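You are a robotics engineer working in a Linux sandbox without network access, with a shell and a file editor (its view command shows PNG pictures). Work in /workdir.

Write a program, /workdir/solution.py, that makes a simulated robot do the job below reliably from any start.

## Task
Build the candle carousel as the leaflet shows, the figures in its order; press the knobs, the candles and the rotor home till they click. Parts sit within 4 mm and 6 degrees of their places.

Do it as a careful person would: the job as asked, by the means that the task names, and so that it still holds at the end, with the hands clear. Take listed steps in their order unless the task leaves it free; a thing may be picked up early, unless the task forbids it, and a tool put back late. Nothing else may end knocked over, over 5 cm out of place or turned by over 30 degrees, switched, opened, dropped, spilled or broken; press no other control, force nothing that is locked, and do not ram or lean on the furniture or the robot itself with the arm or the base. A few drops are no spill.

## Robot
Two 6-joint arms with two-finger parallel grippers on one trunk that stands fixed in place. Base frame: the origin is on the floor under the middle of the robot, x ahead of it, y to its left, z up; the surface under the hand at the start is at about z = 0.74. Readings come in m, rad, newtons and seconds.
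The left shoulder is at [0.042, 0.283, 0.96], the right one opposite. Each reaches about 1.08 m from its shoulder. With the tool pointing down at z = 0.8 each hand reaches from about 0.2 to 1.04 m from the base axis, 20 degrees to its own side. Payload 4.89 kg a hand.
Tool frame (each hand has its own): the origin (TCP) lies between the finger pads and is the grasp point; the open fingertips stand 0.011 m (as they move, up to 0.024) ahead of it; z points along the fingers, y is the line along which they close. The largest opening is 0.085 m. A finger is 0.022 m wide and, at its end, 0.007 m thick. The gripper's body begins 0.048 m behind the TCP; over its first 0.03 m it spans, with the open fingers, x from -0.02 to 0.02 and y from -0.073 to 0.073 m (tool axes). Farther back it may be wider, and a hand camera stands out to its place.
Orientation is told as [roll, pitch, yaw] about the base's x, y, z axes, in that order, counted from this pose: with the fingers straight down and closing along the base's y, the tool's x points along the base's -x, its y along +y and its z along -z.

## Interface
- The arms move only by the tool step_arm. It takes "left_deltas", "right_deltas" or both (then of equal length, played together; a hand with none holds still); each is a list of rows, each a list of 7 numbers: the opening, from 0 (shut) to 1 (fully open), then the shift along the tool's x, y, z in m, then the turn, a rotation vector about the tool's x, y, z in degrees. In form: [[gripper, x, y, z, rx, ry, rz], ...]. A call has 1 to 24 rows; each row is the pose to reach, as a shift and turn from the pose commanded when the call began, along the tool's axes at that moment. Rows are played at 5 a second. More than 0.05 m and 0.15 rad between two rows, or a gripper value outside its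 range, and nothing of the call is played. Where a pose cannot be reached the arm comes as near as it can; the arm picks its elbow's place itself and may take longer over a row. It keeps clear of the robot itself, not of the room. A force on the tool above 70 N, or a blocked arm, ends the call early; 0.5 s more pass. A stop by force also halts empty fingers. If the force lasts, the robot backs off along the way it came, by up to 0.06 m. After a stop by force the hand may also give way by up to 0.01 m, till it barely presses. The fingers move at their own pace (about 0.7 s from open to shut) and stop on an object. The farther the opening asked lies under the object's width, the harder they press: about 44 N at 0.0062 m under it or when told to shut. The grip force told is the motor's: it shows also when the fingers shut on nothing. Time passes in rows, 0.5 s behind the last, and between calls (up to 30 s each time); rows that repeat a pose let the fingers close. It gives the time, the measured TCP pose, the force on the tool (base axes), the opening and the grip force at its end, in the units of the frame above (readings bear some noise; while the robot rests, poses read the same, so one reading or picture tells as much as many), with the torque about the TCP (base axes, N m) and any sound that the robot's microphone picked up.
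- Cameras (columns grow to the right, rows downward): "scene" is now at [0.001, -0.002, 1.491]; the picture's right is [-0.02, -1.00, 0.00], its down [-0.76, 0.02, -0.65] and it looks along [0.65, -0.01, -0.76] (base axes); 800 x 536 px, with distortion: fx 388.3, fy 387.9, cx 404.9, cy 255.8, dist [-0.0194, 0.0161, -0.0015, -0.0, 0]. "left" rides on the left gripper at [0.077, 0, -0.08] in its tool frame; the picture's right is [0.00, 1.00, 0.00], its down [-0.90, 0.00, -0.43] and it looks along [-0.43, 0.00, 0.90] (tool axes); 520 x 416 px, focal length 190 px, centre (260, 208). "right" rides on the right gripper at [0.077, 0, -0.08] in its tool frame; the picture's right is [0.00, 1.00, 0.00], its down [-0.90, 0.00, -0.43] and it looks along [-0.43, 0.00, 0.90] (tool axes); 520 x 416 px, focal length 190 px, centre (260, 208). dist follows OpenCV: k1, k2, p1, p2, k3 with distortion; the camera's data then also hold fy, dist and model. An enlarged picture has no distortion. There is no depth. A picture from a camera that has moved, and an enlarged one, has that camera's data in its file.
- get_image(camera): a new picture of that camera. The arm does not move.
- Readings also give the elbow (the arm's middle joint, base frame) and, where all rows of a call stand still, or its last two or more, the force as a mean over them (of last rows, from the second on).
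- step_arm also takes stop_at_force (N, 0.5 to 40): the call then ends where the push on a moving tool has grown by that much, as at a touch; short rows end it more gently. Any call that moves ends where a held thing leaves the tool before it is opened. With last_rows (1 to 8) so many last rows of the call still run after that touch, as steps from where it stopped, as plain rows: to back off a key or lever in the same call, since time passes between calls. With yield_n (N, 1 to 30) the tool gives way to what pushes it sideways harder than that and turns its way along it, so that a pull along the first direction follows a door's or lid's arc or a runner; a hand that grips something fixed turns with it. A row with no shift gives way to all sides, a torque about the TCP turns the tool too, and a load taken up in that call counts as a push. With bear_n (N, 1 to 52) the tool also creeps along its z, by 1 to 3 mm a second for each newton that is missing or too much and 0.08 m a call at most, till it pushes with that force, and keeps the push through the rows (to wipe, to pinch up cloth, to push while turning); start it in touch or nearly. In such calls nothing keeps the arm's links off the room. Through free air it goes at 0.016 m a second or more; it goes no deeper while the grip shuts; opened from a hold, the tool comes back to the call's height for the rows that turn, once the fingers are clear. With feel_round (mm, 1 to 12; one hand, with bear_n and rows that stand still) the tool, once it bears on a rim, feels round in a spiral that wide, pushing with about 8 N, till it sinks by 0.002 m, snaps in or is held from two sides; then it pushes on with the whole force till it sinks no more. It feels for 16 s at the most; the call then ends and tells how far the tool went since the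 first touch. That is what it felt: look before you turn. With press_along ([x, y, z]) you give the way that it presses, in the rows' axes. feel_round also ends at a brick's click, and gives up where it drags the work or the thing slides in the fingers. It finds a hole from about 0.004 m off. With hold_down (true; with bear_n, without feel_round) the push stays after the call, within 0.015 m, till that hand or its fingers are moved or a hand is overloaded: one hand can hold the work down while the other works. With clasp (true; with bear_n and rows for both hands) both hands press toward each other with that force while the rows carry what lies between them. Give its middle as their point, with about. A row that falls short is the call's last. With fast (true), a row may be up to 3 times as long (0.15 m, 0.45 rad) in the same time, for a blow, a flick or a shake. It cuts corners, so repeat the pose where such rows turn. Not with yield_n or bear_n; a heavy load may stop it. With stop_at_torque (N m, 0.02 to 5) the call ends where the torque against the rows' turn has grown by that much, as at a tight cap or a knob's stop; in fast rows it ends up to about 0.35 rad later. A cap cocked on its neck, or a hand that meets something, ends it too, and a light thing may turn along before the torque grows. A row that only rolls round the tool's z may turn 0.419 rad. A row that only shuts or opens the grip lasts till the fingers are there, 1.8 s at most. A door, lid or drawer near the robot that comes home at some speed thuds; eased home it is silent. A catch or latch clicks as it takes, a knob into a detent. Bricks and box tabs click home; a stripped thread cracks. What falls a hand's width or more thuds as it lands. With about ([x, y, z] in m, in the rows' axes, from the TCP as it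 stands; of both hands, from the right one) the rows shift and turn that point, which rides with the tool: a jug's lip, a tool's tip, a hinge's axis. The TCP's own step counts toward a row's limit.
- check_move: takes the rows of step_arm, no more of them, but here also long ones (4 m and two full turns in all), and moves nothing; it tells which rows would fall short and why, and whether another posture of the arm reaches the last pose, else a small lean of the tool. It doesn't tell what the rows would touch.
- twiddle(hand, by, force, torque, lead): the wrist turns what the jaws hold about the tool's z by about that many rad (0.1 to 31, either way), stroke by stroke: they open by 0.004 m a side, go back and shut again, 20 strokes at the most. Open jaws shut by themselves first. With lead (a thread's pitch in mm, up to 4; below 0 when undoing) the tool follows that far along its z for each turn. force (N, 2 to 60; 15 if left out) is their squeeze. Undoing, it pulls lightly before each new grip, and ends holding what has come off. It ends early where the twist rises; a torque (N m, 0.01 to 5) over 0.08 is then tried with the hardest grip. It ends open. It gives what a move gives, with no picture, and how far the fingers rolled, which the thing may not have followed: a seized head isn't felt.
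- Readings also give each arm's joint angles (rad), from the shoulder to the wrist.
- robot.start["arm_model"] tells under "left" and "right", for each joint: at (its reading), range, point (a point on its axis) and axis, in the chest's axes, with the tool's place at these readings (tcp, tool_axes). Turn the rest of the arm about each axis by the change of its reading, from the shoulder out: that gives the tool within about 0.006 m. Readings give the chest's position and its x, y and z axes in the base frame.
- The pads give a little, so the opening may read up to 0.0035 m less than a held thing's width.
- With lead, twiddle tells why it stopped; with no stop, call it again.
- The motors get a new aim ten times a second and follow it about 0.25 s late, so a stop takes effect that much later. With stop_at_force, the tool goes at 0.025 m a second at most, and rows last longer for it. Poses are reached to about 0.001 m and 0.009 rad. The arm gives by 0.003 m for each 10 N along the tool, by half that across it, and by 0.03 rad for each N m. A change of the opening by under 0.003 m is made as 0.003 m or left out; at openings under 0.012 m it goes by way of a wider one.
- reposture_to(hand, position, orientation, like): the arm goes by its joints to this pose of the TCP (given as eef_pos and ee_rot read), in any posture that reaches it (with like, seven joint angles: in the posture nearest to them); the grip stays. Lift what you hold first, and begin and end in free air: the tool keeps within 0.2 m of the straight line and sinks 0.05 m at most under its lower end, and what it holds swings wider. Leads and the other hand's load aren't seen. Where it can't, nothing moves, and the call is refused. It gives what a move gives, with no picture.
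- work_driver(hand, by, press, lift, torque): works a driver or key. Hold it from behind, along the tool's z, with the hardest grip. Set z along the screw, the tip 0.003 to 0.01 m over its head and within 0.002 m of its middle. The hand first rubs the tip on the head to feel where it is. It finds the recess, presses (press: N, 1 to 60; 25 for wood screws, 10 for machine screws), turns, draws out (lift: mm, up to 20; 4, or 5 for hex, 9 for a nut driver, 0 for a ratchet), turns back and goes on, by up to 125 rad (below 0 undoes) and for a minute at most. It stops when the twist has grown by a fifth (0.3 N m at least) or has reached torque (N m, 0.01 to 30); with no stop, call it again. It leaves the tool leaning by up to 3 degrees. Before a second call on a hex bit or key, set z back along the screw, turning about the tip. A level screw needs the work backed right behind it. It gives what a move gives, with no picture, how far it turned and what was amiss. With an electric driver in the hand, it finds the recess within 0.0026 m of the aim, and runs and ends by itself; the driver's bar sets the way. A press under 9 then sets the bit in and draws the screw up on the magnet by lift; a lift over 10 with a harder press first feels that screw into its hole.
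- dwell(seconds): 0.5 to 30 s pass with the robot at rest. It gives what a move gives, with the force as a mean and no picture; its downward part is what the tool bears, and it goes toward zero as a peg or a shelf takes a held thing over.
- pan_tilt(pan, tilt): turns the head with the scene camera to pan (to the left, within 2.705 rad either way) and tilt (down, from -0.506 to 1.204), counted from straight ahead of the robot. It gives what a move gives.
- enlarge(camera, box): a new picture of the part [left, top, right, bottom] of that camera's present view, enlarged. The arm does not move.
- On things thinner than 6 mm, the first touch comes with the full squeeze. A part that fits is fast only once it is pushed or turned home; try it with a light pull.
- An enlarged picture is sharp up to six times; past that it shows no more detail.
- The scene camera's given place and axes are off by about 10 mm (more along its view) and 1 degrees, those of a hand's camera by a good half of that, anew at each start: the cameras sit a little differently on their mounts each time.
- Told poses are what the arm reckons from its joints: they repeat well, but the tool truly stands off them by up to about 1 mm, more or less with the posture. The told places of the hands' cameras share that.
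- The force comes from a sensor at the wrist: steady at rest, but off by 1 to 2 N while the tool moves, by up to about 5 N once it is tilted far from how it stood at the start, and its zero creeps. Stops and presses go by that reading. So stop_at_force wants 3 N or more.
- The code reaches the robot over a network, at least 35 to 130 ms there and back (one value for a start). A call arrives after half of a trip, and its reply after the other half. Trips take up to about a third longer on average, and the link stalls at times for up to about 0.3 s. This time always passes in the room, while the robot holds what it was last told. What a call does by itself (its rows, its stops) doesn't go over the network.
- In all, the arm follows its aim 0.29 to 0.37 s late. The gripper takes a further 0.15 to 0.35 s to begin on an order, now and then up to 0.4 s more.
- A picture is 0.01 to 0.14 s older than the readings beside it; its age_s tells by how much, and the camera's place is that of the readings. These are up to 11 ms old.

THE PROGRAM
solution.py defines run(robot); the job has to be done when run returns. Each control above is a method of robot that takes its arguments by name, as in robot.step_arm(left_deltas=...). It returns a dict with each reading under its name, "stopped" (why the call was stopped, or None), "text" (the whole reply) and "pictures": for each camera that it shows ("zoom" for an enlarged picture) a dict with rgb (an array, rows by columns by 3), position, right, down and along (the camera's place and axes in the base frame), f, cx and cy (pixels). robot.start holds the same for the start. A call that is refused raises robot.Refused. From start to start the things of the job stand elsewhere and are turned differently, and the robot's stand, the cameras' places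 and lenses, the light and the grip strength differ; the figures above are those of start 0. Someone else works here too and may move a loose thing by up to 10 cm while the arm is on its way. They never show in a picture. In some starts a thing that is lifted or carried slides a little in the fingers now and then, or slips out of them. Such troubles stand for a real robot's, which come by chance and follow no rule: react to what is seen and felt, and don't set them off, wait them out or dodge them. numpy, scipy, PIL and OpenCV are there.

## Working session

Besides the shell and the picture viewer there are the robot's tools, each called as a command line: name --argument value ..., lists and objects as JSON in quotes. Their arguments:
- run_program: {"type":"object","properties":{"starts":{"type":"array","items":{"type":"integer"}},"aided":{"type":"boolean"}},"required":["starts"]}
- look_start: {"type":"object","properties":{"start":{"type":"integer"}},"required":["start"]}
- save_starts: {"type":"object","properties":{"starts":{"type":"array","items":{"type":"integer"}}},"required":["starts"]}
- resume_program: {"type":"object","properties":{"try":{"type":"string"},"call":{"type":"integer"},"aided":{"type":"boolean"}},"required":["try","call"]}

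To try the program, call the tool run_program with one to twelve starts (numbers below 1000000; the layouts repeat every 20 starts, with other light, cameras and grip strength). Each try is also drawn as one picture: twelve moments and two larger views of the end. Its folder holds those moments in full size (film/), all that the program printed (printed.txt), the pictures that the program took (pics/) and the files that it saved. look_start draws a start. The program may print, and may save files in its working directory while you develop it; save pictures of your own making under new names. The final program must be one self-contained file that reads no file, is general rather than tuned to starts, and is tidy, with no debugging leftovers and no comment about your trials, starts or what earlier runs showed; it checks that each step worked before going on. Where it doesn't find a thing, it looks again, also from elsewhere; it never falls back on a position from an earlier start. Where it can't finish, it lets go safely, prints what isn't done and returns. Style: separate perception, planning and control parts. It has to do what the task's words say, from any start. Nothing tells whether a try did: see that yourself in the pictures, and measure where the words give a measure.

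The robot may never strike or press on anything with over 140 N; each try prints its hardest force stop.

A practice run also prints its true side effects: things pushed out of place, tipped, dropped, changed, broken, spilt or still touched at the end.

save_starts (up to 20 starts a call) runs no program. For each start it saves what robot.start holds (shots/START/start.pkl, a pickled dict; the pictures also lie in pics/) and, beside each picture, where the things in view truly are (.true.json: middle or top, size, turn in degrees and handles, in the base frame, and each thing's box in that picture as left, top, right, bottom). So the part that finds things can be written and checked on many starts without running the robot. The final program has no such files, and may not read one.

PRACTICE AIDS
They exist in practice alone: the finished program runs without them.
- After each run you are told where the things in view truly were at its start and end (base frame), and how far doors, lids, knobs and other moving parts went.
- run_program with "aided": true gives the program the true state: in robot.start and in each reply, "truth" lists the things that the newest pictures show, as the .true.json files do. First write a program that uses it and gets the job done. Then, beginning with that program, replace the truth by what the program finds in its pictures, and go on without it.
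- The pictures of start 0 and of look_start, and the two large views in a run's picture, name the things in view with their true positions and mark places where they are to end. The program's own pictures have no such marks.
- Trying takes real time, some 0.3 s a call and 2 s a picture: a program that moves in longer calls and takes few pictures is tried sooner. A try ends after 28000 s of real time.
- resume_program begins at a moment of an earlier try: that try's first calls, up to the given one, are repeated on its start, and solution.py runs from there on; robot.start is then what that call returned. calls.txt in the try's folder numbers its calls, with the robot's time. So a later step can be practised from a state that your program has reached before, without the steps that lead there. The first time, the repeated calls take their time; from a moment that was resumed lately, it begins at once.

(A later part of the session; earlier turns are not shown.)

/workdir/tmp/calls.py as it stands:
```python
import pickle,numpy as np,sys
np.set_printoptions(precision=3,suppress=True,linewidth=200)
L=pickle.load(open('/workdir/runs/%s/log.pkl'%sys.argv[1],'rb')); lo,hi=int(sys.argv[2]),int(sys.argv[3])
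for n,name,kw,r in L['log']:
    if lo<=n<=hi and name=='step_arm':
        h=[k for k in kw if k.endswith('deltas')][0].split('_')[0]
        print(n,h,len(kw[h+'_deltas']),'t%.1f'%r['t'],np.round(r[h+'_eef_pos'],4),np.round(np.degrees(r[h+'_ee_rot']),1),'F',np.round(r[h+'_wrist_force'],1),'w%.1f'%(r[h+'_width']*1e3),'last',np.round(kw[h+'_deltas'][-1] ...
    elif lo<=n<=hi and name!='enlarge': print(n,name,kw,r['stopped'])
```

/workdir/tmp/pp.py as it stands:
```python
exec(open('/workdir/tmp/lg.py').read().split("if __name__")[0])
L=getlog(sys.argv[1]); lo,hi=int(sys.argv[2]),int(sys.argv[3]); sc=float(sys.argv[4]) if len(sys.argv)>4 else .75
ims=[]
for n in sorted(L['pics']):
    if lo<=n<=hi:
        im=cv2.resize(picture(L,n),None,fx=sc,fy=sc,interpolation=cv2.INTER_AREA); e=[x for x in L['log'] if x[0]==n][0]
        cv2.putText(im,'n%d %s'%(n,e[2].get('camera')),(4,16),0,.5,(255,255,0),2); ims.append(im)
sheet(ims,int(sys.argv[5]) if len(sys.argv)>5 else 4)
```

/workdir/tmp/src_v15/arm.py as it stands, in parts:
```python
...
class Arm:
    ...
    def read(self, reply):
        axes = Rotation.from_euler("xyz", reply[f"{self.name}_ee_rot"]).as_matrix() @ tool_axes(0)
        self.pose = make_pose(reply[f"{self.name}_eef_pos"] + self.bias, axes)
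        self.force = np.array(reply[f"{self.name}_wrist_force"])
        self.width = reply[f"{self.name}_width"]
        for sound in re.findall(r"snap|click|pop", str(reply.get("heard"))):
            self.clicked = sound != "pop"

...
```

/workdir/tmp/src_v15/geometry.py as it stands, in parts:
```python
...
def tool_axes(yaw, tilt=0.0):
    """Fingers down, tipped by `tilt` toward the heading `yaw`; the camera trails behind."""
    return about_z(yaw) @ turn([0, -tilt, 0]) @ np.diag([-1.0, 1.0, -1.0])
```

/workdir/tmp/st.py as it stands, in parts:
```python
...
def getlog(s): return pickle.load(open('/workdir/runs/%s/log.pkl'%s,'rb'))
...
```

View /workdir/tmp/a.png

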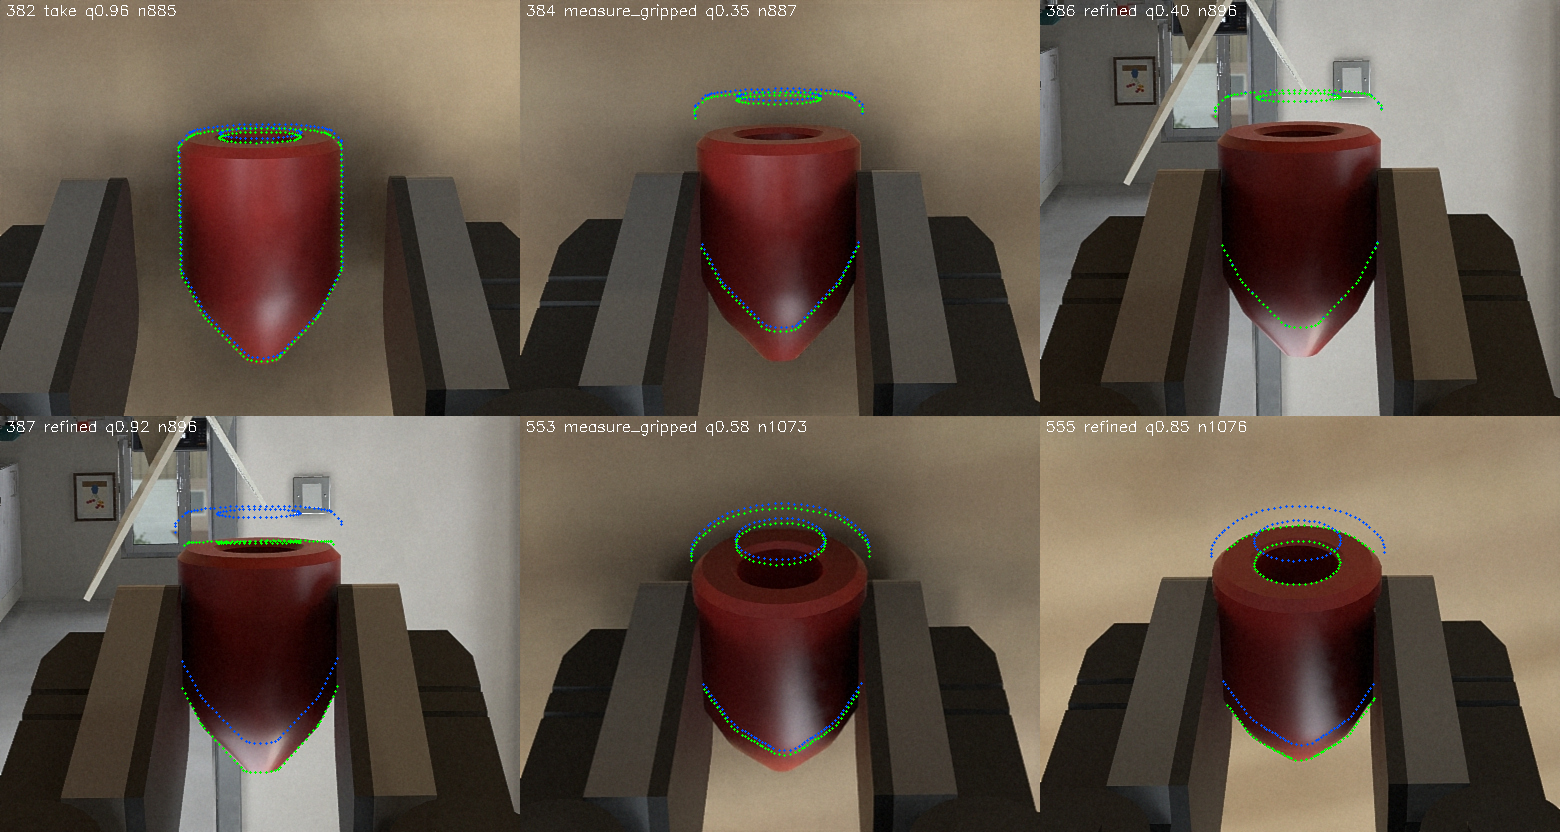

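```bash
cd /workdir; cat tmp/st.py; cat > tmp/g2.py <<'EOF'
exec(open('/workdir/tmp/dr.py').read())
import glob
for run in sys.argv[1:]:
    L=getlog(run); last={}; out={'left':[],'right':[]}
    for n,name,kw,r in L['log']:
        if name=='step_arm': last=r
        if name=='enlarge' and last:
            s=kw['camera']; p=r['pictures']['zoom']
            axes=Rotation.from_euler("xyz", last[f"{s}_ee_rot"]).as_matrix() @ tool_axes(0)
            out[s].append((axes,np.array(p['position'])-last[f"{s}_eef_pos"]))
    for s in out:
        A=np.vstack([np.c_[a,np.eye(3)] for a,_ in out[s]]); b=np.concatenate([d for _,d in out[s]])
        x=np.linalg.lstsq(A,b,rcond=None)[0]; print(run,s,len(out[s]),'mount',(x[:3]*1000).round(2).tolist(),'bias',(x[3:]*1000).round(2).tolist(),'rms %.2f'%(1000*np.std(A@x-b)))
    del L
EOF
python tmp/g2.py 047_start9{1,2,3,4,5,6,7,8} 045_start8{3,4,5,6}
```

```text
# offline: exec the dev build and load a state pickle
import os,sys; os.environ['OMP_NUM_THREADS']='1'
import types
M=types.ModuleType('<run_path>'); sys.modules['<run_path>']=M
exec(compile(open('/workdir/solution.py').read(),'solution.py','exec'),M.__dict__)
globals().update({k:v for k,v in M.__dict__.items() if not k.startswith('__')})
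class _PX: n=0; last=None
PX[0]=_PX()
def state(run,i):
    return U_(open('/workdir/runs/%s/state_%s.pkl'%(run,i),'rb')).load()[1]
def getlog(s): return pickle.load(open('/workdir/runs/%s/log.pkl'%s,'rb'))
def pose_at(L,n,name):
    r=[e for e in L['log'] if e[0]<=n and e[1]!='enlarge'][-1][3]
    return make_pose(r[name+'_eef_pos'],Rotation.from_euler('xyz',r[name+'_ee_rot']).as_matrix()@tool_axes(0))
Scene.refuted=[]
Scene.bystanders=cKDTree(np.zeros((0,2)))
047_start91 left 66 mount [76.93, 0.07, -80.01] bias [-0.04, 0.66, -0.11] rms 0.15
047_start91 right 443 mount [80.9, 0.01, -78.08] bias [0.43, -0.68, 0.51] rms 0.17
047_start92 left 57 mount [76.99, 0.02, -79.78] bias [0.1, 0.78, 0.08] rms 0.17
047_start92 right 265 mount [76.94, -0.02, -79.97] bias [0.34, -0.87, 0.63] rms 0.17
047_start93 left 144 mount [76.9, -0.02, -80.04] bias [0.33, -0.61, -0.16] rms 0.20
047_start93 right 312 mount [76.93, 0.0, -79.92] bias [-0.74, 0.43, 0.58] rms 0.18
047_start94 left 25 mount [77.03, 0.0, -79.41] bias [0.23, 0.61, 0.51] rms 0.11
047_start94 right 324 mount [76.95, -0.02, -79.9] bias [0.15, -0.7, 0.54] rms 0.18
047_start95 left 269 mount [76.92, -0.03, -79.95] bias [-0.91, 0.21, -0.11] rms 0.17
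047_start95 right 44 mount [77.03, -0.13, -79.67] bias [1.07, 0.42, 1.12] rms 0.18
047_start96 left 15 mount [76.89, 0.02, -79.88] bias [-0.98, 0.37, -0.09] rms 0.18
047_start96 right 286 mount [76.91, 0.0, -80.06] bias [1.09, 0.28, 0.62] rms 0.17
047_start97 left 28 mount [76.97, 0.15, -79.66] bias [0.09, 0.62, 0.21] rms 0.19
047_start97 right 273 mount [76.91, 0.01, -79.94] bias [0.38, -0.68, 0.53] rms 0.17
047_start98 left 227 mount [76.9, -0.02, -80.0] bias [0.54, 0.44, -0.14] rms 0.18
047_start98 right 117 mount [76.87, -0.02, -80.03] bias [-0.28, -0.77, 0.51] rms 0.17
045_start83 left 277 mount [76.9, -0.0, -79.97] bias [0.4, 0.53, -0.1] rms 0.18
045_start83 right 15 mount [76.96, -0.07, -79.99] bias [0.01, -0.67, 0.43] rms 0.18
045_start84 left 28 mount [76.94, -0.06, -80.07] bias [0.12, 0.61, -0.17] rms 0.15
045_start84 right 277 mount [76.96, -0.0, -79.85] bias [0.19, -0.72, 0.6] rms 0.18
045_start85 left 56 mount [77.0, -0.0, -79.88] bias [0.6, 0.37, -0.03] rms 0.18
045_start85 right 263 mount [76.91, -0.0, -79.95] bias [-0.45, -0.73, 0.6] rms 0.17
045_start86 left 53 mount [76.91, -0.04, -79.97] bias [0.8, 0.39, -0.13] rms 0.17
045_start86 right 288 mount [76.96, -0.03, -79.9] bias [-0.57, -0.84, 0.74] rms 0.18
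```

```bash
cd /workdir; grep -n "CAMERA_PLACE\|\.mount\|\.bias\|\.pictures" src/*.py; awk '/^\[1344\]/{f=1} f' runs/047_start91/full.txt | cut -c1-170 | head -30; python tmp/calls.py 047_start91 1336 1373 | cut -c1-190; python tmp/pp.py 047_start91 1337 1372 0.5 6
```

```text
src/arm.py:33:        self.clicked, self.bias, self.pictures, self.jolts = False, np.zeros(3), 0, 0
src/arm.py:52:        self.pose = make_pose(reply[f"{self.name}_eef_pos"] + self.bias, axes)
src/arm.py:143:        self.pictures += 1
src/arm.py:144:        change = (view.tool - self.pose)[:3, 3] / self.pictures
src/arm.py:145:        self.bias, self.pose, self.aim = self.bias + change, shifted(self.pose, change), shifted(self.aim, change)
src/parts.py:147:CAMERA_PLACE = np.array([0.077, 0, -0.08])
src/skills.py:91:                tool = make_pose(middle - axes @ (arm.camera.mount[:3, 3] + scale * np.array(sight)), axes)
src/vision.py:14:        self.mount = make_pose(CAMERA_PLACE, (inverse(tool) @ told_pose(picture))[:3, :3])
src/vision.py:23:        local = transform(inverse(tool @ self.mount @ self.correction), points)
src/vision.py:86:        self.tool = self.told @ inverse(camera.mount)
[1344]   fit#787 refined knob q0.55 [ 0.   0.1  0.   0.1 -0.   0. ]
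[1344]   fit#788 refined knob q0.79 [-3.3  4.8  0.1  3.7  2.6 -0.1]
Trouble: the knob slid in the fingers.
[1351]   ! heard: thud
[1354]   fit#789 sharpen base q0.31 [-0.7 -0.2 -0.2 -0.   0.   0.1]
Trouble: the arm did not arrive.
[1358]   ! heard: thud
Trouble: the arm did not arrive.
[1367]   fit#790 sharpen base q0.33 [-0.4 -0.1 -0.7 -0.   0.   0.1]
[1372]   ! heard: thud | stopped in row 12 (right hand): the held thing left the tool; the commanded pose is now the measured one
Trouble: the knob slipped out of the fingers.
[1387]   fit#791 sharpen base q0.32 [-0.1  0.2 -0.3 -0.   0.   0.1]
[1396]   fit#792 sharpen base q0.77 [-0.3  0.8  1.6  0.   0.  -0.9]
[1396]   fit#793 sharpen base q0.35 [-0.4  0.4  0.9  0.   0.   0.5]
[1407]   fit#794 sharpen base q0.81 [ 0.  -0.1 -0.2  0.   0.  -0.1]
[1407]   fit#795 measure_seated spindle q0.19 [ 0.1 -0.4  0.   0.2  0.7 -0. ]
[1407]   fit#796 measure_seated turntable q0.22 [-0.7  1.3 -0.  -1.2 -8.4 -0.1]
[1407]   fit#797 measure_seated post q0.18 [-0.3 -0.1 -0.  -0.6 -1.  -0. ]
[1407]   UNDO post
[1407]   UNDO knob
[1407]   fit#798 measure_seated post q0.89 [ 0.1 -0.3  0.   0.1 -0.   0. ]
[1407]   fit#799 measure_seated crossbar q0.23 [-0.5 -2.2 -0.   0.1  0.3 -0.1]
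[1407]   UNDO crossbar
[1407]   fit#800 measure_seated knob q0.26 [-0.4  2.4 -2.7  0.1 -1.  -0. ]
[1442]   fit#801 measure_freely crossbar q0.30 [ 0.1  0.  -0.4  0.4  0.1 -0.3]
[1442]   fit#802 measure_freely crossbar q0.29 [ 0.  -0.2 -0.8  0.   0.  -0.3]
[1442]   fit#803 measure_freely crossbar q0.53 [  1.4   0.4  -0.7   0.6 -10.5   0.1]
[1442]   fit#804 measure_freely crossbar q0.51 [-0.1 -0.   0.1  0.   0.  -0.1]
[1442]   fit#805 measure_freely crossbar q0.24 [-0.2 -0.  -0.7  0.6  0.7 -0.1]
[1442]   fit#806 measure_freely crossbar q0.24 [-0.1 -0.5 -0.6  0.   0.  -0.1]
1336 right 6 t1761.2 [ 0.666 -0.061  0.948] [ -1.1   0.  125.8] F [ 0.2 -0.9 -0.6] w18.0 last [ 0.     0.     0.    -0.025  0.     0.     0.   ] 
1337 right 11 t1764.3 [ 0.549 -0.015  0.976] [  0.1  -0.1 125.8] F [-0.5 -0.9 -0.6] w18.0 last [ 0.    -0.105  0.069 -0.029 -1.33  -0.319 -0.411] 
1340 right 3 t1765.8 [ 0.493 -0.057  0.976] [ -0.5  -0.2 125.8] F [ 2.4  1.2 -0.4] w18.3 last [ 0.     0.     0.07   0.     0.001 -0.022 -0.026] 
1343 right 5 t1767.9 [ 0.521 -0.037  0.951] [  0.5  -0.1 125.8] F [-0.1 -0.4 -0.6] w18.3 last [ 0.     0.001 -0.035  0.025 -0.156  0.007 -0.011] 
1345 right 10 t1771.0 [ 0.521 -0.037  0.998] [  0.5  -0.1 125.8] F [-0.2 -0.6 -0.6] w18.3 last [ 0.    -0.     0.    -0.048  0.     0.     0.   ] 
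1346 right 24 t1776.6 [ 0.565 -0.016  1.014] [ -0.1 -18.7 -20.8] F [ 0.1 -1.4 -0.3] w18.3 last [  0.      0.009  -0.048  -0.016  24.323  -7.409 145.173] 
1347 right 11 t1779.5 [ 0.58  -0.009  1.02 ] [  0.  -25.  -69.8] F [-0.2 -0.8  0.1] w18.3 last [ 0.    -0.012  0.012 -0.001 18.315 -5.845 45.434] 
1349 right 16 t1783.6 [ 0.508 -0.034  1.004] [ -0.2 -40.  -10. ] F [ 0.  -1.4 -0.4] w18.3 last [  0.      0.008  -0.076   0.015 -32.292 -13.607 -50.693] 
1351 right 16 t1787.7 [ 0.548 -0.105  1.01 ] [  0.2 -35.4  50. ] F [ 0.8 -2.3 -1.4] w18.3 last [  0.     -0.043  -0.063   0.028 -36.58    4.515 -47.625] 
1353 right 16 t1791.8 [ 0.609 -0.089  1.019] [  0.  -25.1 110.2] F [ 0.5 -0.6 -1. ] w18.3 last [  0.     -0.048  -0.037   0.021 -30.04    9.18  -51.988] 
1355 right 23 t1797.6 [ 0.488 -0.008  0.966] [ -0.1 -30.1   0.3] F [ 0.4 -2.7 -0.9] w18.3 last [ 0.    -0.084  0.086  0.099 50.845 -3.343 97.622] 
1357 right 14 t1801.3 [ 0.622 -0.18   0.917] [ 0.8  0.  -0.3] F [ 2.  -4.  12.5] w20.3 last [ 0.    -0.086 -0.17   0.113 -0.009 30.02   0.062] 
1358 right 15 t1805.1 [ 0.62  -0.177  0.982] [-0.2  0.2  0. ] F [ 0.1 -0.6 -0.6] w16.5 last [ 0.     0.     0.001 -0.072  0.     0.     0.   ] 
1359 right 18 t1809.5 [ 0.577 -0.005  1.012] [ -0.2 -25.7 -69.7] F [0.1 0.  0.8] w16.5 last [  0.      0.042   0.171  -0.029  15.89  -22.305  68.415] 
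1360 right 8 t1811.9 [ 0.58  -0.009  1.02 ] [ -0.5 -25.  -69.6] F [-0.2 -0.4  0.3] w16.5 last [ 0.    -0.008  0.001 -0.005 -0.113  0.726  0.243] 
1362 right 16 t1816.0 [ 0.509 -0.034  1.003] [ -0.2 -40.1  -9.8] F [ 0.  -2.6 -0.3] w16.5 last [  0.      0.008  -0.076   0.015 -32.389 -13.668 -50.647] 
1364 right 16 t1820.1 [ 0.547 -0.105  1.01 ] [  0.1 -35.   49.9] F [ 0.2 -2.2 -1.3] w16.5 last [  0.     -0.043  -0.063   0.027 -36.557   4.542 -47.57 ] 
1366 right 16 t1824.2 [ 0.609 -0.089  1.02 ] [  0.2 -25.  109.7] F [ 0.  -1.3 -1.4] w16.5 last [  0.     -0.048  -0.037   0.021 -30.021   9.082 -52.039] 
1368 right 23 t1830.0 [ 0.488 -0.008  0.965] [ -0.2 -30.1   0.2] F [ 0.4 -1.9  0.1] w16.5 last [ 0.    -0.083  0.086  0.099 50.81  -3.415 97.54 ] 
1370 right 14 t1833.7 [ 0.62  -0.178  0.911] [0.4 0.3 0.2] F [-0.1  0.5  1.9] w16.5 last [ 0.    -0.086 -0.17   0.113 -0.031 30.02   0.031] 
1372 right 16 t1836.7 [ 0.754 -0.007  0.999] [-0.4 14.8 -0.2] F [-0.5  0.2  0.1] w0.0 last [ 0.    -0.135  0.17   0.02   0.094 14.928  0.056] stopped in row 12 (right hand): the held thing l
1373 right 1 t1838.1 [ 0.754 -0.007  0.999] [-0.3 14.9 -0.2] F [ 0.  -0.1  0.2] w24.9 last [0.294 0.    0.    0.    0.    0.    0.   ] 
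```

View /workdir/tmp/a.png

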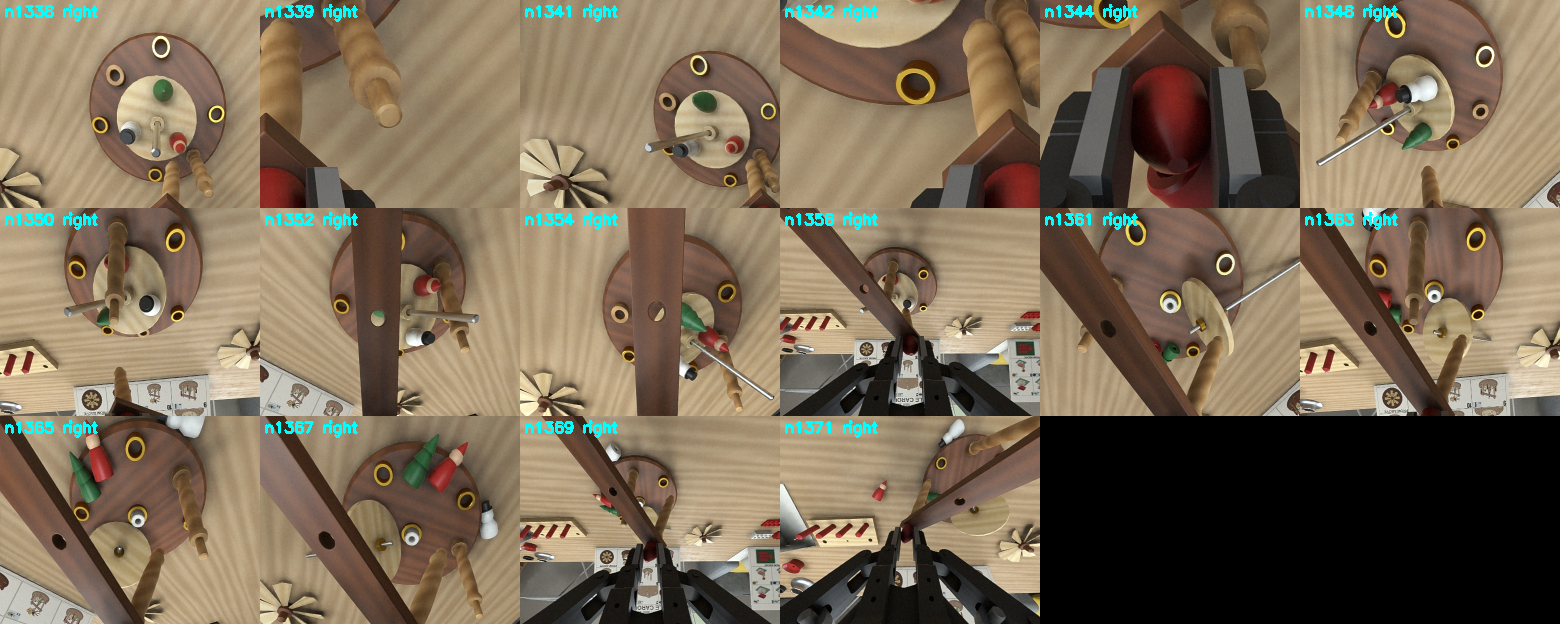

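```bash
cd /workdir; sed -n 1,484p src/planner.py
```

```text
from kinematics import *
# ======================================================================================
# Planning, part 2: free room and routes.
# ======================================================================================

LINK_RADIUS = 0.045
WRIST_RADIUS, WRIST_START, WRIST_END = 0.039, -0.096, -0.2
SIGHT_LINE = np.linspace((0.077, 0, -0.08), (0.02, 0, -0.005), 10)
TOUCHING = 0.5 * MM
TRAVEL_ROOM = 12 * MM
DETOURS = ((0.6, 0.1, 1.08), (0.5, 0.25, 1.15), (0.6, 0.1, 1.22), (0.7, 0.3, 1.15))


def rows_along(corners, stride, swing=0.13):
    """Poses from the first corner through the others, at most `stride` m and `swing` rad apart."""
    poses = []
    for start, end in zip(corners, corners[1:]):
        step = inverse(start) @ end
        count = int(max(np.linalg.norm(step[:3, 3]) / stride, np.linalg.norm(turn_vector(step[:3, :3])) / swing)) + 1
        poses += [between(start, end, (k + 1) / count) for k in range(count)]
    return poses


def at_height(pose, height):
    return shifted(pose, UP * (height - pose[2, 3]))


def hand_angles(tool):
    return Rotation.from_matrix(tool[:3, :3] @ tool_axes(0)).as_euler("ZXY")


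def strays(planned, tool):
    """Whether a tool pose lies too far from the planned one for the plan to hold."""
    return np.any(np.linalg.norm(offset(planned, tool).reshape(2, 3), axis=1) > (6 * MM, 8 * DEG))


def righted(tool):
    """A pose somewhat higher, with the fingers straight down."""
    return make_pose(tool[:3, 3] + UP * 0.06, tool_axes(hand_angles(tool)[0]))


def glides(start, end):
    """Straight ways between two tool poses, with the hand turning the short and the long way round."""
    first, last = hand_angles(start), hand_angles(end)
    short = wrap(last - first)
    for change in (short, short - (np.copysign(2 * np.pi, short[0]), 0, 0)):
        count = int(max(np.linalg.norm((end - start)[:3, 3]) / 0.035, np.linalg.norm(change) / 0.125)) + 1
        yield [make_pose((start + share * (end - start))[:3, 3],
                         Rotation.from_euler("ZXY", first + share * change).as_matrix() @ tool_axes(0))
               for share in np.linspace(0, 1, count + 1)]


class Room:
    """The free room for one arm with a given opening and load (a thing in the tool's frame).

    headroom: how far the hand has to stay over the floor.
    """

    def __init__(self, obstacles, floor, kinematics, opening, load=None, headroom=0.0):
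        self.obstacles, self.floor, self.kinematics, self.headroom = obstacles, floor, kinematics, headroom
        blocks, extras = zip(*hand_blocks(round(opening, 3)))
        self.middles, self.halves = np.array([(block.middle, block.half) for block in blocks]).transpose(1, 0, 2)
        self.vertices = np.array([block.vertices for block in blocks])
        self.extras = np.array([*extras, 4 * MM, 15 * MM])
        self.load = None if load is None else load.cloud[::len(load.cloud) // 200 + 1]

    def gaps(self, tool, links, reaching_down):
        """How far each piece of the hand, the wrist and the arm stays from everything else.

        Fingers that are `reaching_down` may end close over the table or over a thing.
        """
        near = self.obstacles.query_ball_point(transform(tool, (0, 0, -0.085)), 0.15)
        points = np.vstack([self.obstacles.data[near], UP * 9])
        local = transform(inverse(tool), points)
        soles = transform(tool, self.vertices)[..., 2].min(axis=1)
        excess = np.maximum(np.abs(local[:, None] - self.middles) - self.halves, 0)
        distances = np.sqrt(np.einsum("ijk,ijk->ij", excess, excess))
        finger = (self.extras[:-2] == 0) & reaching_down
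        distances[finger & (points[:, 2:] < soles - TOUCHING)] = 1
        hand = np.minimum(distances.min(axis=0), np.where(finger, 1, soles - self.floor - self.headroom))
        wrist = np.hypot(np.maximum(np.hypot(*local[:, :2].T) - WRIST_RADIUS, 0),
                         local[:, 2] - np.clip(local[:, 2], WRIST_END, WRIST_START)).min()
        arm = min(self.obstacles.query(links, distance_upper_bound=0.1)[0].min(), links[:, 2].min() - self.floor)
        return np.r_[hand, wrist, arm - LINK_RADIUS]

    def is_blind(self, tool):
        """Whether something stands between the camera and the fingers."""
        return self.obstacles.query(transform(tool, SIGHT_LINE), distance_upper_bound=9 * MM)[0].min() < np.inf

    def crowding(self, tool):
        """A cost that grows as the arm comes close to things or to its limits; infinite if it meets either."""
        posture = self.kinematics.posture(tool)
        if posture is None:
            return np.inf
        gaps = self.gaps(tool, posture[1], True)
        if gaps.min() < TOUCHING:
            return np.inf
        strain = 3 * np.exp(-self.kinematics.leeway(posture[0]) / 0.05)
        return np.exp((self.extras - gaps) / (3 * MM)).sum() + strain + 1.5 * self.is_blind(tool)

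    def is_roomy(self, tool):
        """Whether the arm and its load stay well clear of everything."""
        posture = self.kinematics.posture(tool)
        if posture is None:
            return False
        if self.load is not None:
            load = transform(tool, self.load)
            gap = min(self.obstacles.query(load, distance_upper_bound=0.05)[0].min(), load[:, 2].min() - self.floor)
            if gap < 1.5 * TRAVEL_ROOM:
                return False
        return np.all(self.gaps(tool, posture[1], False) > TRAVEL_ROOM + self.extras)

    def lookouts(self, tool, rise):
        """The lowest roomy pose at least `rise` over this one, and two beside it for a look from both sides."""
        for height in tool[2, 3] + rise + np.arange(0, 0.3, 0.015):
            top = at_height(tool, height)
            if self.is_roomy(top):
                for sides in ((-1, 1), (-2, 0), (2, 0)):
                    poses = [shifted(top, side * 0.035 * tool[:3, 1]) for side in sides]
                    if all(self.is_roomy(between(top, pose, share)) for pose in poses for share in (0.5, 1)):
                        return top, poses
        return None

    def tops(self, tool):
        """The roomy poses that are reached by going straight up from this one, which may be among things."""
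        shaft = (shifted(tool, UP * rise) for rise in np.arange(0, 0.4, 0.012))
        shaft = itertools.dropwhile(lambda pose: not self.is_roomy(pose), shaft)
        shaft = itertools.takewhile(lambda pose: self.crowding(pose) < np.inf, shaft)
        return list(filter(self.is_roomy, list(shaft)[::3]))

    def glide(self, starts, ends):
        """The lowest straight and roomy way from one of the starts to one of the ends, or None.

        It lingers at both ends, so that the arm cuts no corner.
        """
        for start, end in sorted(itertools.product(starts, ends), key=lambda pair: pair[0][2, 3] + pair[1][2, 3]):
            for poses in glides(start, end):
                postures = [self.kinematics.posture(pose) for pose in poses]
                if None in postures or np.abs(np.diff([joints for joints, _ in postures], axis=0)).max() > 0.6:
                    continue
                if all(map(self.is_roomy, poses)):
                    return [start, start, *poses, end, end]
        return None

    def route(self, start, goal):
        """Poses that lead up from the start, across and down to the goal, if need be by detours; or None."""
        exits, entries = self.tops(start), self.tops(goal)
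        if not (exits and entries):
            return None
        stations = [exits, [righted(exits[0])], [righted(entries[0])], entries]
        stations += [[make_pose((x, self.kinematics.side * y, z), tool_axes(0))] for x, y, z in DETOURS]
        detours = range(4, len(stations))
        leg = functools.cache(lambda first, second: self.glide(stations[first], stations[second]))
        for vias in ((), (1,), (2,), (1, 2), *((k,) for k in detours), *((1, k, 2) for k in detours)):
            pairs = list(zip((0, *vias), (*vias, 3)))
            if all(leg(*pair) for pair in pairs):
                return [*(pose for pair in pairs for pose in leg(*pair)), goal]
        return None


# ======================================================================================
# Planning, part 3: how to hold a part so that it can be both taken and put in.
# ======================================================================================

GRASP_PLAY = 10 * MM
RELEASE_PLAY = 7 * MM
TIP_ROOM = 1.5 * MM
LOOK_RISE = 0.06
AWKWARD = 3.0
SPINS = np.arange(0, 360, 15) * DEG
HANDY_AREA = np.array([(0.38, -0.4), (0.74, 0.4)])
HANDY_REACH = 0.48


@dataclass
class Grip:
    """Where a part is held: its width there and the height of the pads' lowest corner on it (mm).

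    tilts: the angles (degrees) that the fingers may make with its axis when it stands;
    lower_soles: where else it may be held when it lies.
    """
    width: float
    sole: float
    tilts: tuple = (0, 15, 30, -15)
    lower_soles: tuple = ()

    def tool_pose(self, tilt, inset=None):
        """The tool's pose in the part's frame; the part's axis passes `inset` mm inside that corner."""
        inset = np.interp(abs(tilt), (0, 15, 40), (11, 6, 4)) if inset is None else inset
        axes, side = tool_axes(0, tilt * DEG), np.copysign(1, tilt)
        corner = np.array([-side * inset, 0, self.sole]) * MM
        return make_pose(corner - axes @ (side * 11 * MM, 0, finger_reach(self.width * MM)), axes)


FIGURE_GRIP = Grip(24, 2, (0, 15, 25, 35, 45, -15, -30))
GRIPS = {BEARING: Grip(20, 8), SPINDLE: Grip(6, 130, lower_soles=(100, 70, 40)), TURNTABLE: Grip(17.5, 7.5, (35, 42, 50)),
         GNOME: FIGURE_GRIP, SNOWMAN: FIGURE_GRIP, FIR: FIGURE_GRIP, POST: Grip(16.5, 88, lower_soles=(62, 36)),
         CROSSBAR: Grip(24, 2, (0, 15, -15)), KNOB: Grip(18, 2), CANDLE: Grip(14, 34, lower_soles=(20,)),
         ROTOR: Grip(16, 24, (0, 15, -15))}


@dataclass(eq=False)
class Grasp:
    """The tool's pose in a part's frame as the fingers shut (`pick`) and once they have it (`hold`).

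    slant: how much wider the part is between the fingers before they have turned it flush.
    """
    pick: np.ndarray
    hold: np.ndarray
    width: float
    cost: float
    slant: float = 0.0

    @property
    def opening(self):
        return self.width + self.slant + GRASP_PLAY

    @property
    def is_endwise(self):
        return abs(self.hold[2, 1]) > 0.7


def off_the_table(part, tool, width):
    """A tool pose in the part's frame, drawn back till the open fingers clear the table; and by how much."""
    corners = np.vstack([block.vertices for block, extra in hand_blocks(round(width + GRASP_PLAY, 3)) if not extra])
    world = part.pose @ tool
    sunk = part.cloud[:, 2].min() + TIP_ROOM - transform(world, corners)[:, 2].min()
    back = max(sunk, 0) / max(-world[2, 2], 1e-3)
    return tool @ make_pose(-back * UP), back


def width_between_pads(kind, tool):
    x, y, z = transform(inverse(tool), kind.cloud).T
    return 2 * np.abs(y[(np.abs(x) < 11 * MM) & (z < finger_reach(0))]).max(initial=0)


def standing_grasps(grip):
    """From any side. An upright hand is liked, with the camera on the side that sees the work."""
    for tilt, spin in itertools.product(grip.tilts, SPINS):
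        hold = upright((0, 0, 0), spin) @ grip.tool_pose(tilt)
        yield Grasp(hold, hold, grip.width * MM, 0.4 * (tilt < 0) + 0.006 * abs(tilt))


def headstand_grasps(part):
    """So far aslant that the part can be laid on its side."""
    over = make_pose(UP * part.kind.height, END_OVER_END)
    for grasp in standing_grasps(replace(GRIPS[part.kind], sole=3, tilts=(45, -45))):
        yield replace(grasp, pick=over @ grasp.pick, hold=over @ grasp.hold)


def bar_grasps(part):
    """Across the middle of the bar; if the hand leans aside, the bar tips flush with the pads."""
    grip = GRIPS[part.kind]
    for tilt, spin, roll in itertools.product(grip.tilts, (0, np.pi), (0, -4, 4, -8, 8)):
        tipped = make_pose(axes=turn([roll * DEG, 0, 0]))
        pick, _ = off_the_table(part, tipped @ upright((0, 0, 0), spin) @ grip.tool_pose(tilt), grip.width * MM)
        yield Grasp(pick, inverse(tipped) @ pick, grip.width * MM, 0.4 * (tilt < 0) + 0.01 * abs(tilt) + 0.15 * abs(roll))


def lying_grasps(part):
    """Across a part that lies on its side, with the fingers as deep as the table lets them."""
    grip, down = GRIPS[part.kind], heading(-part.pose[2, :2])
    for rank, sole in enumerate((grip.sole, *grip.lower_soles)):
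        height = transform(part.pose, UP * (sole + 11) * MM)[2] - part.cloud[:, 2].min()
        depth = np.clip(height / MM, grip.width / 2, max(grip.width / 2, 9)) - TIP_ROOM / MM
        for tilt, side, roll in itertools.product((90, 80, 70, 60, 45), (1, -1), (0, -8, 8, -15, 15)):
            tool = replace(grip, sole=sole).tool_pose(side * tilt, 22 * np.cos(tilt * DEG) - depth)
            tool = upright((0, 0, 0), down + (90 - 90 * side + roll) * DEG) @ tool
            hold, back = off_the_table(part, tool, grip.width * MM)
            bite = depth - back / MM
            cost = 0.4 * (side < 0) + 0.012 * (90 - tilt) + 0.3 * back / MM + 0.1 * rank + 4 * np.exp(-bite / 1.8)
            if bite > 2:
                yield Grasp(hold, hold, grip.width * MM, cost)


def endwise_grasps(part):
    """A short part that lies on its side, by its two ends: good only for moving it over the table."""
    for tilt, yaw in itertools.product((0, 15, 30, -15, -30), (-np.pi / 2, np.pi / 2)):
        axes = tool_axes(heading(part.pose[:3, 2]) + yaw, tilt * DEG)
        hold, _ = off_the_table(part, inverse(part.pose) @ make_pose(part.middle, axes), part.kind.height)
        yield Grasp(hold, hold, part.kind.height, 0.5 + 0.02 * abs(tilt))


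def freeing_grasps(part):
    """Anywhere across a part that lies close beside something, even askew: good only for moving it over the table."""
    kind, along = part.kind, unit(part.pose[:3, 2] * (1, 1, 0))
    twists = [(0, 0), (15, 0), (-15, 0), (0, 15), (0, -15)] + [(0, 35), (0, -35)] * int(kind.height < 0.07)
    spots = np.linspace(3 * MM, kind.height - 3 * MM, int(kind.height / 0.013) + 2)
    for spot, tilt, yaw, (roll, skew) in itertools.product(spots, (0, 20, -20, 40, -40), (0, np.pi), twists):
        axes, point = turn(along * roll * DEG) @ tool_axes(heading(along) + yaw, tilt * DEG), make_pose(spot * UP)
        hold = inverse(part.pose) @ make_pose(transform(part.pose, spot * UP) - 0.014 * axes[:, 2], axes)
        askew = point @ make_pose(axes=turn(part.pose[2, :3] * skew * DEG)) @ inverse(point)
        hold, _ = off_the_table(part, hold, width_between_pads(kind, hold))
        width = width_between_pads(kind, hold)
        if transform(inverse(hold), spot * UP)[2] < finger_reach(width) - 1.5 * MM:
            cost = 0.5 + 0.01 * abs(tilt) + 0.02 * abs(roll) + 0.06 * abs(skew) + 10 * abs(spot - kind.height / 2)
            yield Grasp(askew @ hold, hold, width, cost, max(width_between_pads(kind, askew @ hold) - width, 0))


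def prying_grasps(part):
    """From more sides and more aslant, for a part that stands close beside something."""
    grip = GRIPS[part.kind]
    for sole, tilt, spin in itertools.product((grip.sole, grip.sole + 5), range(-60, 61, 15), np.arange(0, 360, 7.5)):
        hold = upright((0, 0, 0), spin * DEG) @ replace(grip, sole=sole).tool_pose(tilt)
        yield Grasp(hold, hold, grip.width * MM, 0.5 + 0.01 * abs(tilt) + 0.1 * (sole - grip.sole))


def rough_bar_grasps(part):
    """Anywhere along a bar, and by its faces if it stands on its edge: good only for laying it out."""
    grip, underside, side = GRIPS[CROSSBAR], np.eye(4), np.sign(part.pose[2, 1])
    if is_on_edge(part):
        grip, underside = Grip(10, 6), make_pose(np.array([0, -12 * side, 5]) * MM, turn([-side * np.pi / 2, 0, 0]))
    for along, tilt, spin in itertools.product(range(-60, 61, 20), range(-45, 46, 15), (0, np.pi)):
        hold = underside @ upright((along * MM, 0, 0), spin) @ grip.tool_pose(tilt)
        yield Grasp(hold, hold, grip.width * MM, 0.5 + 0.01 * abs(tilt) + 0.02 * abs(along))


def is_on_edge(part):
    return part.kind is CROSSBAR and abs(part.pose[2, 1]) > abs(part.pose[2, 2])


def is_on_side(part):
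    """Whether a slim, round part lies."""
    return lies(part.pose) and not part.kind.symmetry


def grasps_of(part):
    if part.kind is CROSSBAR:
        return [] if is_on_edge(part) else list(bar_grasps(part))
    if stands_on_head(part.pose):
        return list(headstand_grasps(part))
    return list(lying_grasps(part) if is_on_side(part) else standing_grasps(GRIPS[part.kind]))


def stance(kind, grasp):
    """How a part is stood on the table: upright, but a bar that is held by its faces so far aslant that it falls flat."""
    if not (kind is CROSSBAR and grasp.is_endwise):
        return np.eye(4)
    axes = turn([-np.sign(grasp.hold[1, 2]) * 50 * DEG, 0, 0])
    return make_pose(-UP * (kind.cloud @ axes[2]).min(), axes)


@dataclass(eq=False)
class Transfer:
    """A way to take a part somewhere: by which arm, held how, and to which pose."""
    part: Thing
    arm: object
    grasp: Grasp
    goal: np.ndarray
    cost: float
    to_seat: bool = False


class TransferPlanner:
    """Weighs the ways of moving one part by how near the arm comes to things at either end."""

    def __init__(self, arms, scene, part):
        self.arms, self.scene, self.part = arms, scene, part
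        self.before, self.after = scene.obstacles(), scene.obstacles(part)
        self.firm = scene.obstacles(part, sway=False)
        self.known = {}

    def room(self, arm, opening, hold=None):
        """The room on the way to the part, or, given how it is held, on the way with it."""
        load = None if hold is None else Thing(self.part.kind, inverse(hold))
        return Room(self.after if load else self.before, self.scene.floor, arm.kinematics, opening, load)

    def crowding(self, arm, tool, opening):
        """What it costs to have the hand there; it may brush a swaying spindle if it has to. Failures are avoided."""
        key = (arm, opening, (tool.round(4) + 0.0).tobytes())
            cost = Room(self.firm, self.scene.floor, arm.kinematics, opening).crowding(tool)
            if cost < np.inf and self.part.kind not in (TURNTABLE, CROSSBAR):
                cost = min(cost + AWKWARD, Room(self.after, self.scene.floor, arm.kinematics, opening).crowding(tool))
            failures = sum(np.linalg.norm(offset(pose, tool) / np.repeat((0.03, 0.4), 3)) < 1 for pose in arm.failed_at)
            self.known[key] = cost + 2 * failures

    def shaft(self, arm, tool, opening, rise, hold=None):
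        """The lookout over a pose, and what the way down from there adds to the pose's crowding."""
        key = (arm, opening, (tool.round(4) + 0.0).tobytes(), rise)
            top, _ = self.room(arm, opening, hold).lookouts(tool, rise) or (None, None)
            self.known[key] = top, np.inf
            if top is not None:
                way = top[2, 3] - tool[2, 3]
                worst = max(self.crowding(arm, shifted(tool, UP * up), opening) for up in np.arange(0, way, 0.012))
                self.known[key] = top, worst - self.crowding(arm, tool, opening) + 2 * way

    def options(self, grasps, goals_for):
        for arm, grasp in itertools.product(self.arms, grasps):
            pick = self.part.pose @ grasp.pick
            taking = 0 if arm.load else grasp.cost + arm.effort + self.crowding(arm, pick, grasp.opening)
            for goal in goals_for(grasp) if taking < np.inf else ():
                place = goal @ grasp.hold
                swing = np.arccos(np.clip((np.sum(pick[:3, :3] * place[:3, :3]) - 1) / 2, -1, 1))
                cost = taking + self.crowding(arm, place, grasp.width + RELEASE_PLAY) + 0.12 * swing
                if cost < np.inf:
                    yield Transfer(self.part, arm, grasp, goal, cost)

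    def best(self, grasps, goals_for, rise):
        """The best transfer with a clear route, coming in at least `rise` over one of a grasp's goals; or None."""
        best, routes_left = None, 25
        for option in sorted(self.options(grasps, goals_for), key=lambda option: option.cost):
            if not routes_left or best and best.cost < option.cost + 0.6:
                break
            arm, grasp, pick = option.arm, option.grasp, self.part.pose @ option.grasp.pick
            opening = grasp.opening
            above_pick, taking = (pick, 0) if arm.load else self.shaft(arm, pick, opening, LOOK_RISE)
            above_goal, leaving = self.shaft(arm, option.goal @ grasp.hold, grasp.width + RELEASE_PLAY, rise, grasp.hold)
            option.cost += taking + leaving
            if option.cost < (best.cost if best else np.inf):
                routes_left -= 1
                if (self.room(arm, grasp.width, grasp.hold).route(pick, above_goal)
                        and (arm.load or self.room(arm, opening).route(arm.aim, above_pick))):
                    best = option
        return best

    def grasps(self):
        """The grasps to choose from: just the present one if the part is in a hand."""
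        arm = self.arms[0]
        return [Grasp(inverse(arm.load.pose), inverse(arm.load.pose), arm.width, 0.0)] if arm.load else grasps_of(self.part)

    def to_seat(self, step):
        seat, period = self.scene.seat(step), {TURNTABLE: 8, CROSSBAR: 12, ROTOR: 3}.get(step.kind, 1)
        if step is not TURNTABLE_STEP:
            seat = seat @ upright((0, 0, 0), heading((inverse(seat) @ self.scene.base.pose)[:3, 0]))
        goals = [seat @ upright((0, 0, 0), yaw) for yaw in SPINS[::period]]
        grasps = [grasp for grasp in self.grasps()
                  if not grasp.is_endwise and (step not in FIGURE_STEPS or shows_the_peg(grasp))]
        transfer = self.best(grasps, lambda grasp: goals, rise_for(step))
        return transfer and replace(transfer, to_seat=True)

    def open_places(self):
        """Three places on the table that have the most room and lie handy for an arm, best first."""
        part, places = self.part, self.scene.places
        places = places[np.all((places[:, :2] > HANDY_AREA[0]) & (places[:, :2] < HANDY_AREA[1]), axis=1)]
        reach = np.min([np.linalg.norm((places - arm.kinematics.root)[:, :2], axis=1) for arm in self.arms], axis=0)
        room = np.minimum(cKDTree(self.after.data[:, :2]).query(places[:, :2])[0], part.kind.length / 2 + 0.11)
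        merits = room - 0.05 * np.linalg.norm(places - part.middle, axis=1) - 0.6 * np.maximum(HANDY_REACH - reach, 0)
        for _ in range(3):
            place = places[merits.argmax()]
            merits[np.linalg.norm(places - place, axis=1) < 0.12] = -np.inf
            yield place

    def to_open_place(self, step=None):
        """A transfer that stands the part up in an open place, or else lays it there so that it is handy to take."""
        part, places = self.part, [np.array([upright(place, yaw) for yaw in SPINS]) for place in self.open_places()]

        def stood_by(grasps):
            return least_awkward(self.stood_at(goals, grasps, step) for goals in places)

        stood = None if stays_lying(part) else stood_by(self.grasps())
        if is_on_side(part) or stays_lying(part):
            return stood if stood and stood.cost < 2.5 * AWKWARD else least_awkward(map(self.laid_at, places)) or stood
        if stood or self.arms[0].load:
            return stood
        return stood_by(list(rough_bar_grasps(part) if part.kind is CROSSBAR else prying_grasps(part)))

    def stood_at(self, goals, grasps, step):
        """A transfer that stands the part at one of these goals; the way on to a step's seat counts in its cost."""
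        transfer = self.best(grasps, lambda grasp: goals @ stance(self.part.kind, grasp), LOOK_RISE)
        if not (transfer and step) or lies(transfer.goal):
            return transfer
        onward = TransferPlanner(self.arms, self.scene, Thing(self.part.kind, transfer.goal)).to_seat(step)
        return onward and replace(transfer, cost=transfer.cost + onward.cost)

    def laid_at(self, goals):
        """A transfer that lays the part on its side at the handiest of these goals, rolled so that the hand is on top."""
        troubles = np.minimum([self.trouble_taking(goal) for goal in goals], 10 * AWKWARD)
        goals = goals[troubles < troubles.min() + 1] @ lying_pose(self.part.kind)

        def goals_for(grasp):
            return goals @ upright((0, 0, 0), -heading(grasp.hold[:3, 2]))

        on_side = not self.arms[0].load and lies(self.part.pose) and not stands_on_head(self.part.pose)
        endwise = list(endwise_grasps(self.part)) if on_side and self.part.kind in (KNOB, BEARING, SNOWMAN) else []
        transfer = self.best(self.grasps() + endwise, goals_for, LOOK_RISE)
        if on_side and not transfer:
            transfer = self.best(list(freeing_grasps(self.part)), goals_for, LOOK_RISE)
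        return transfer and replace(transfer, cost=transfer.cost + troubles.min() + 1)

    def trouble_taking(self, goal):
```

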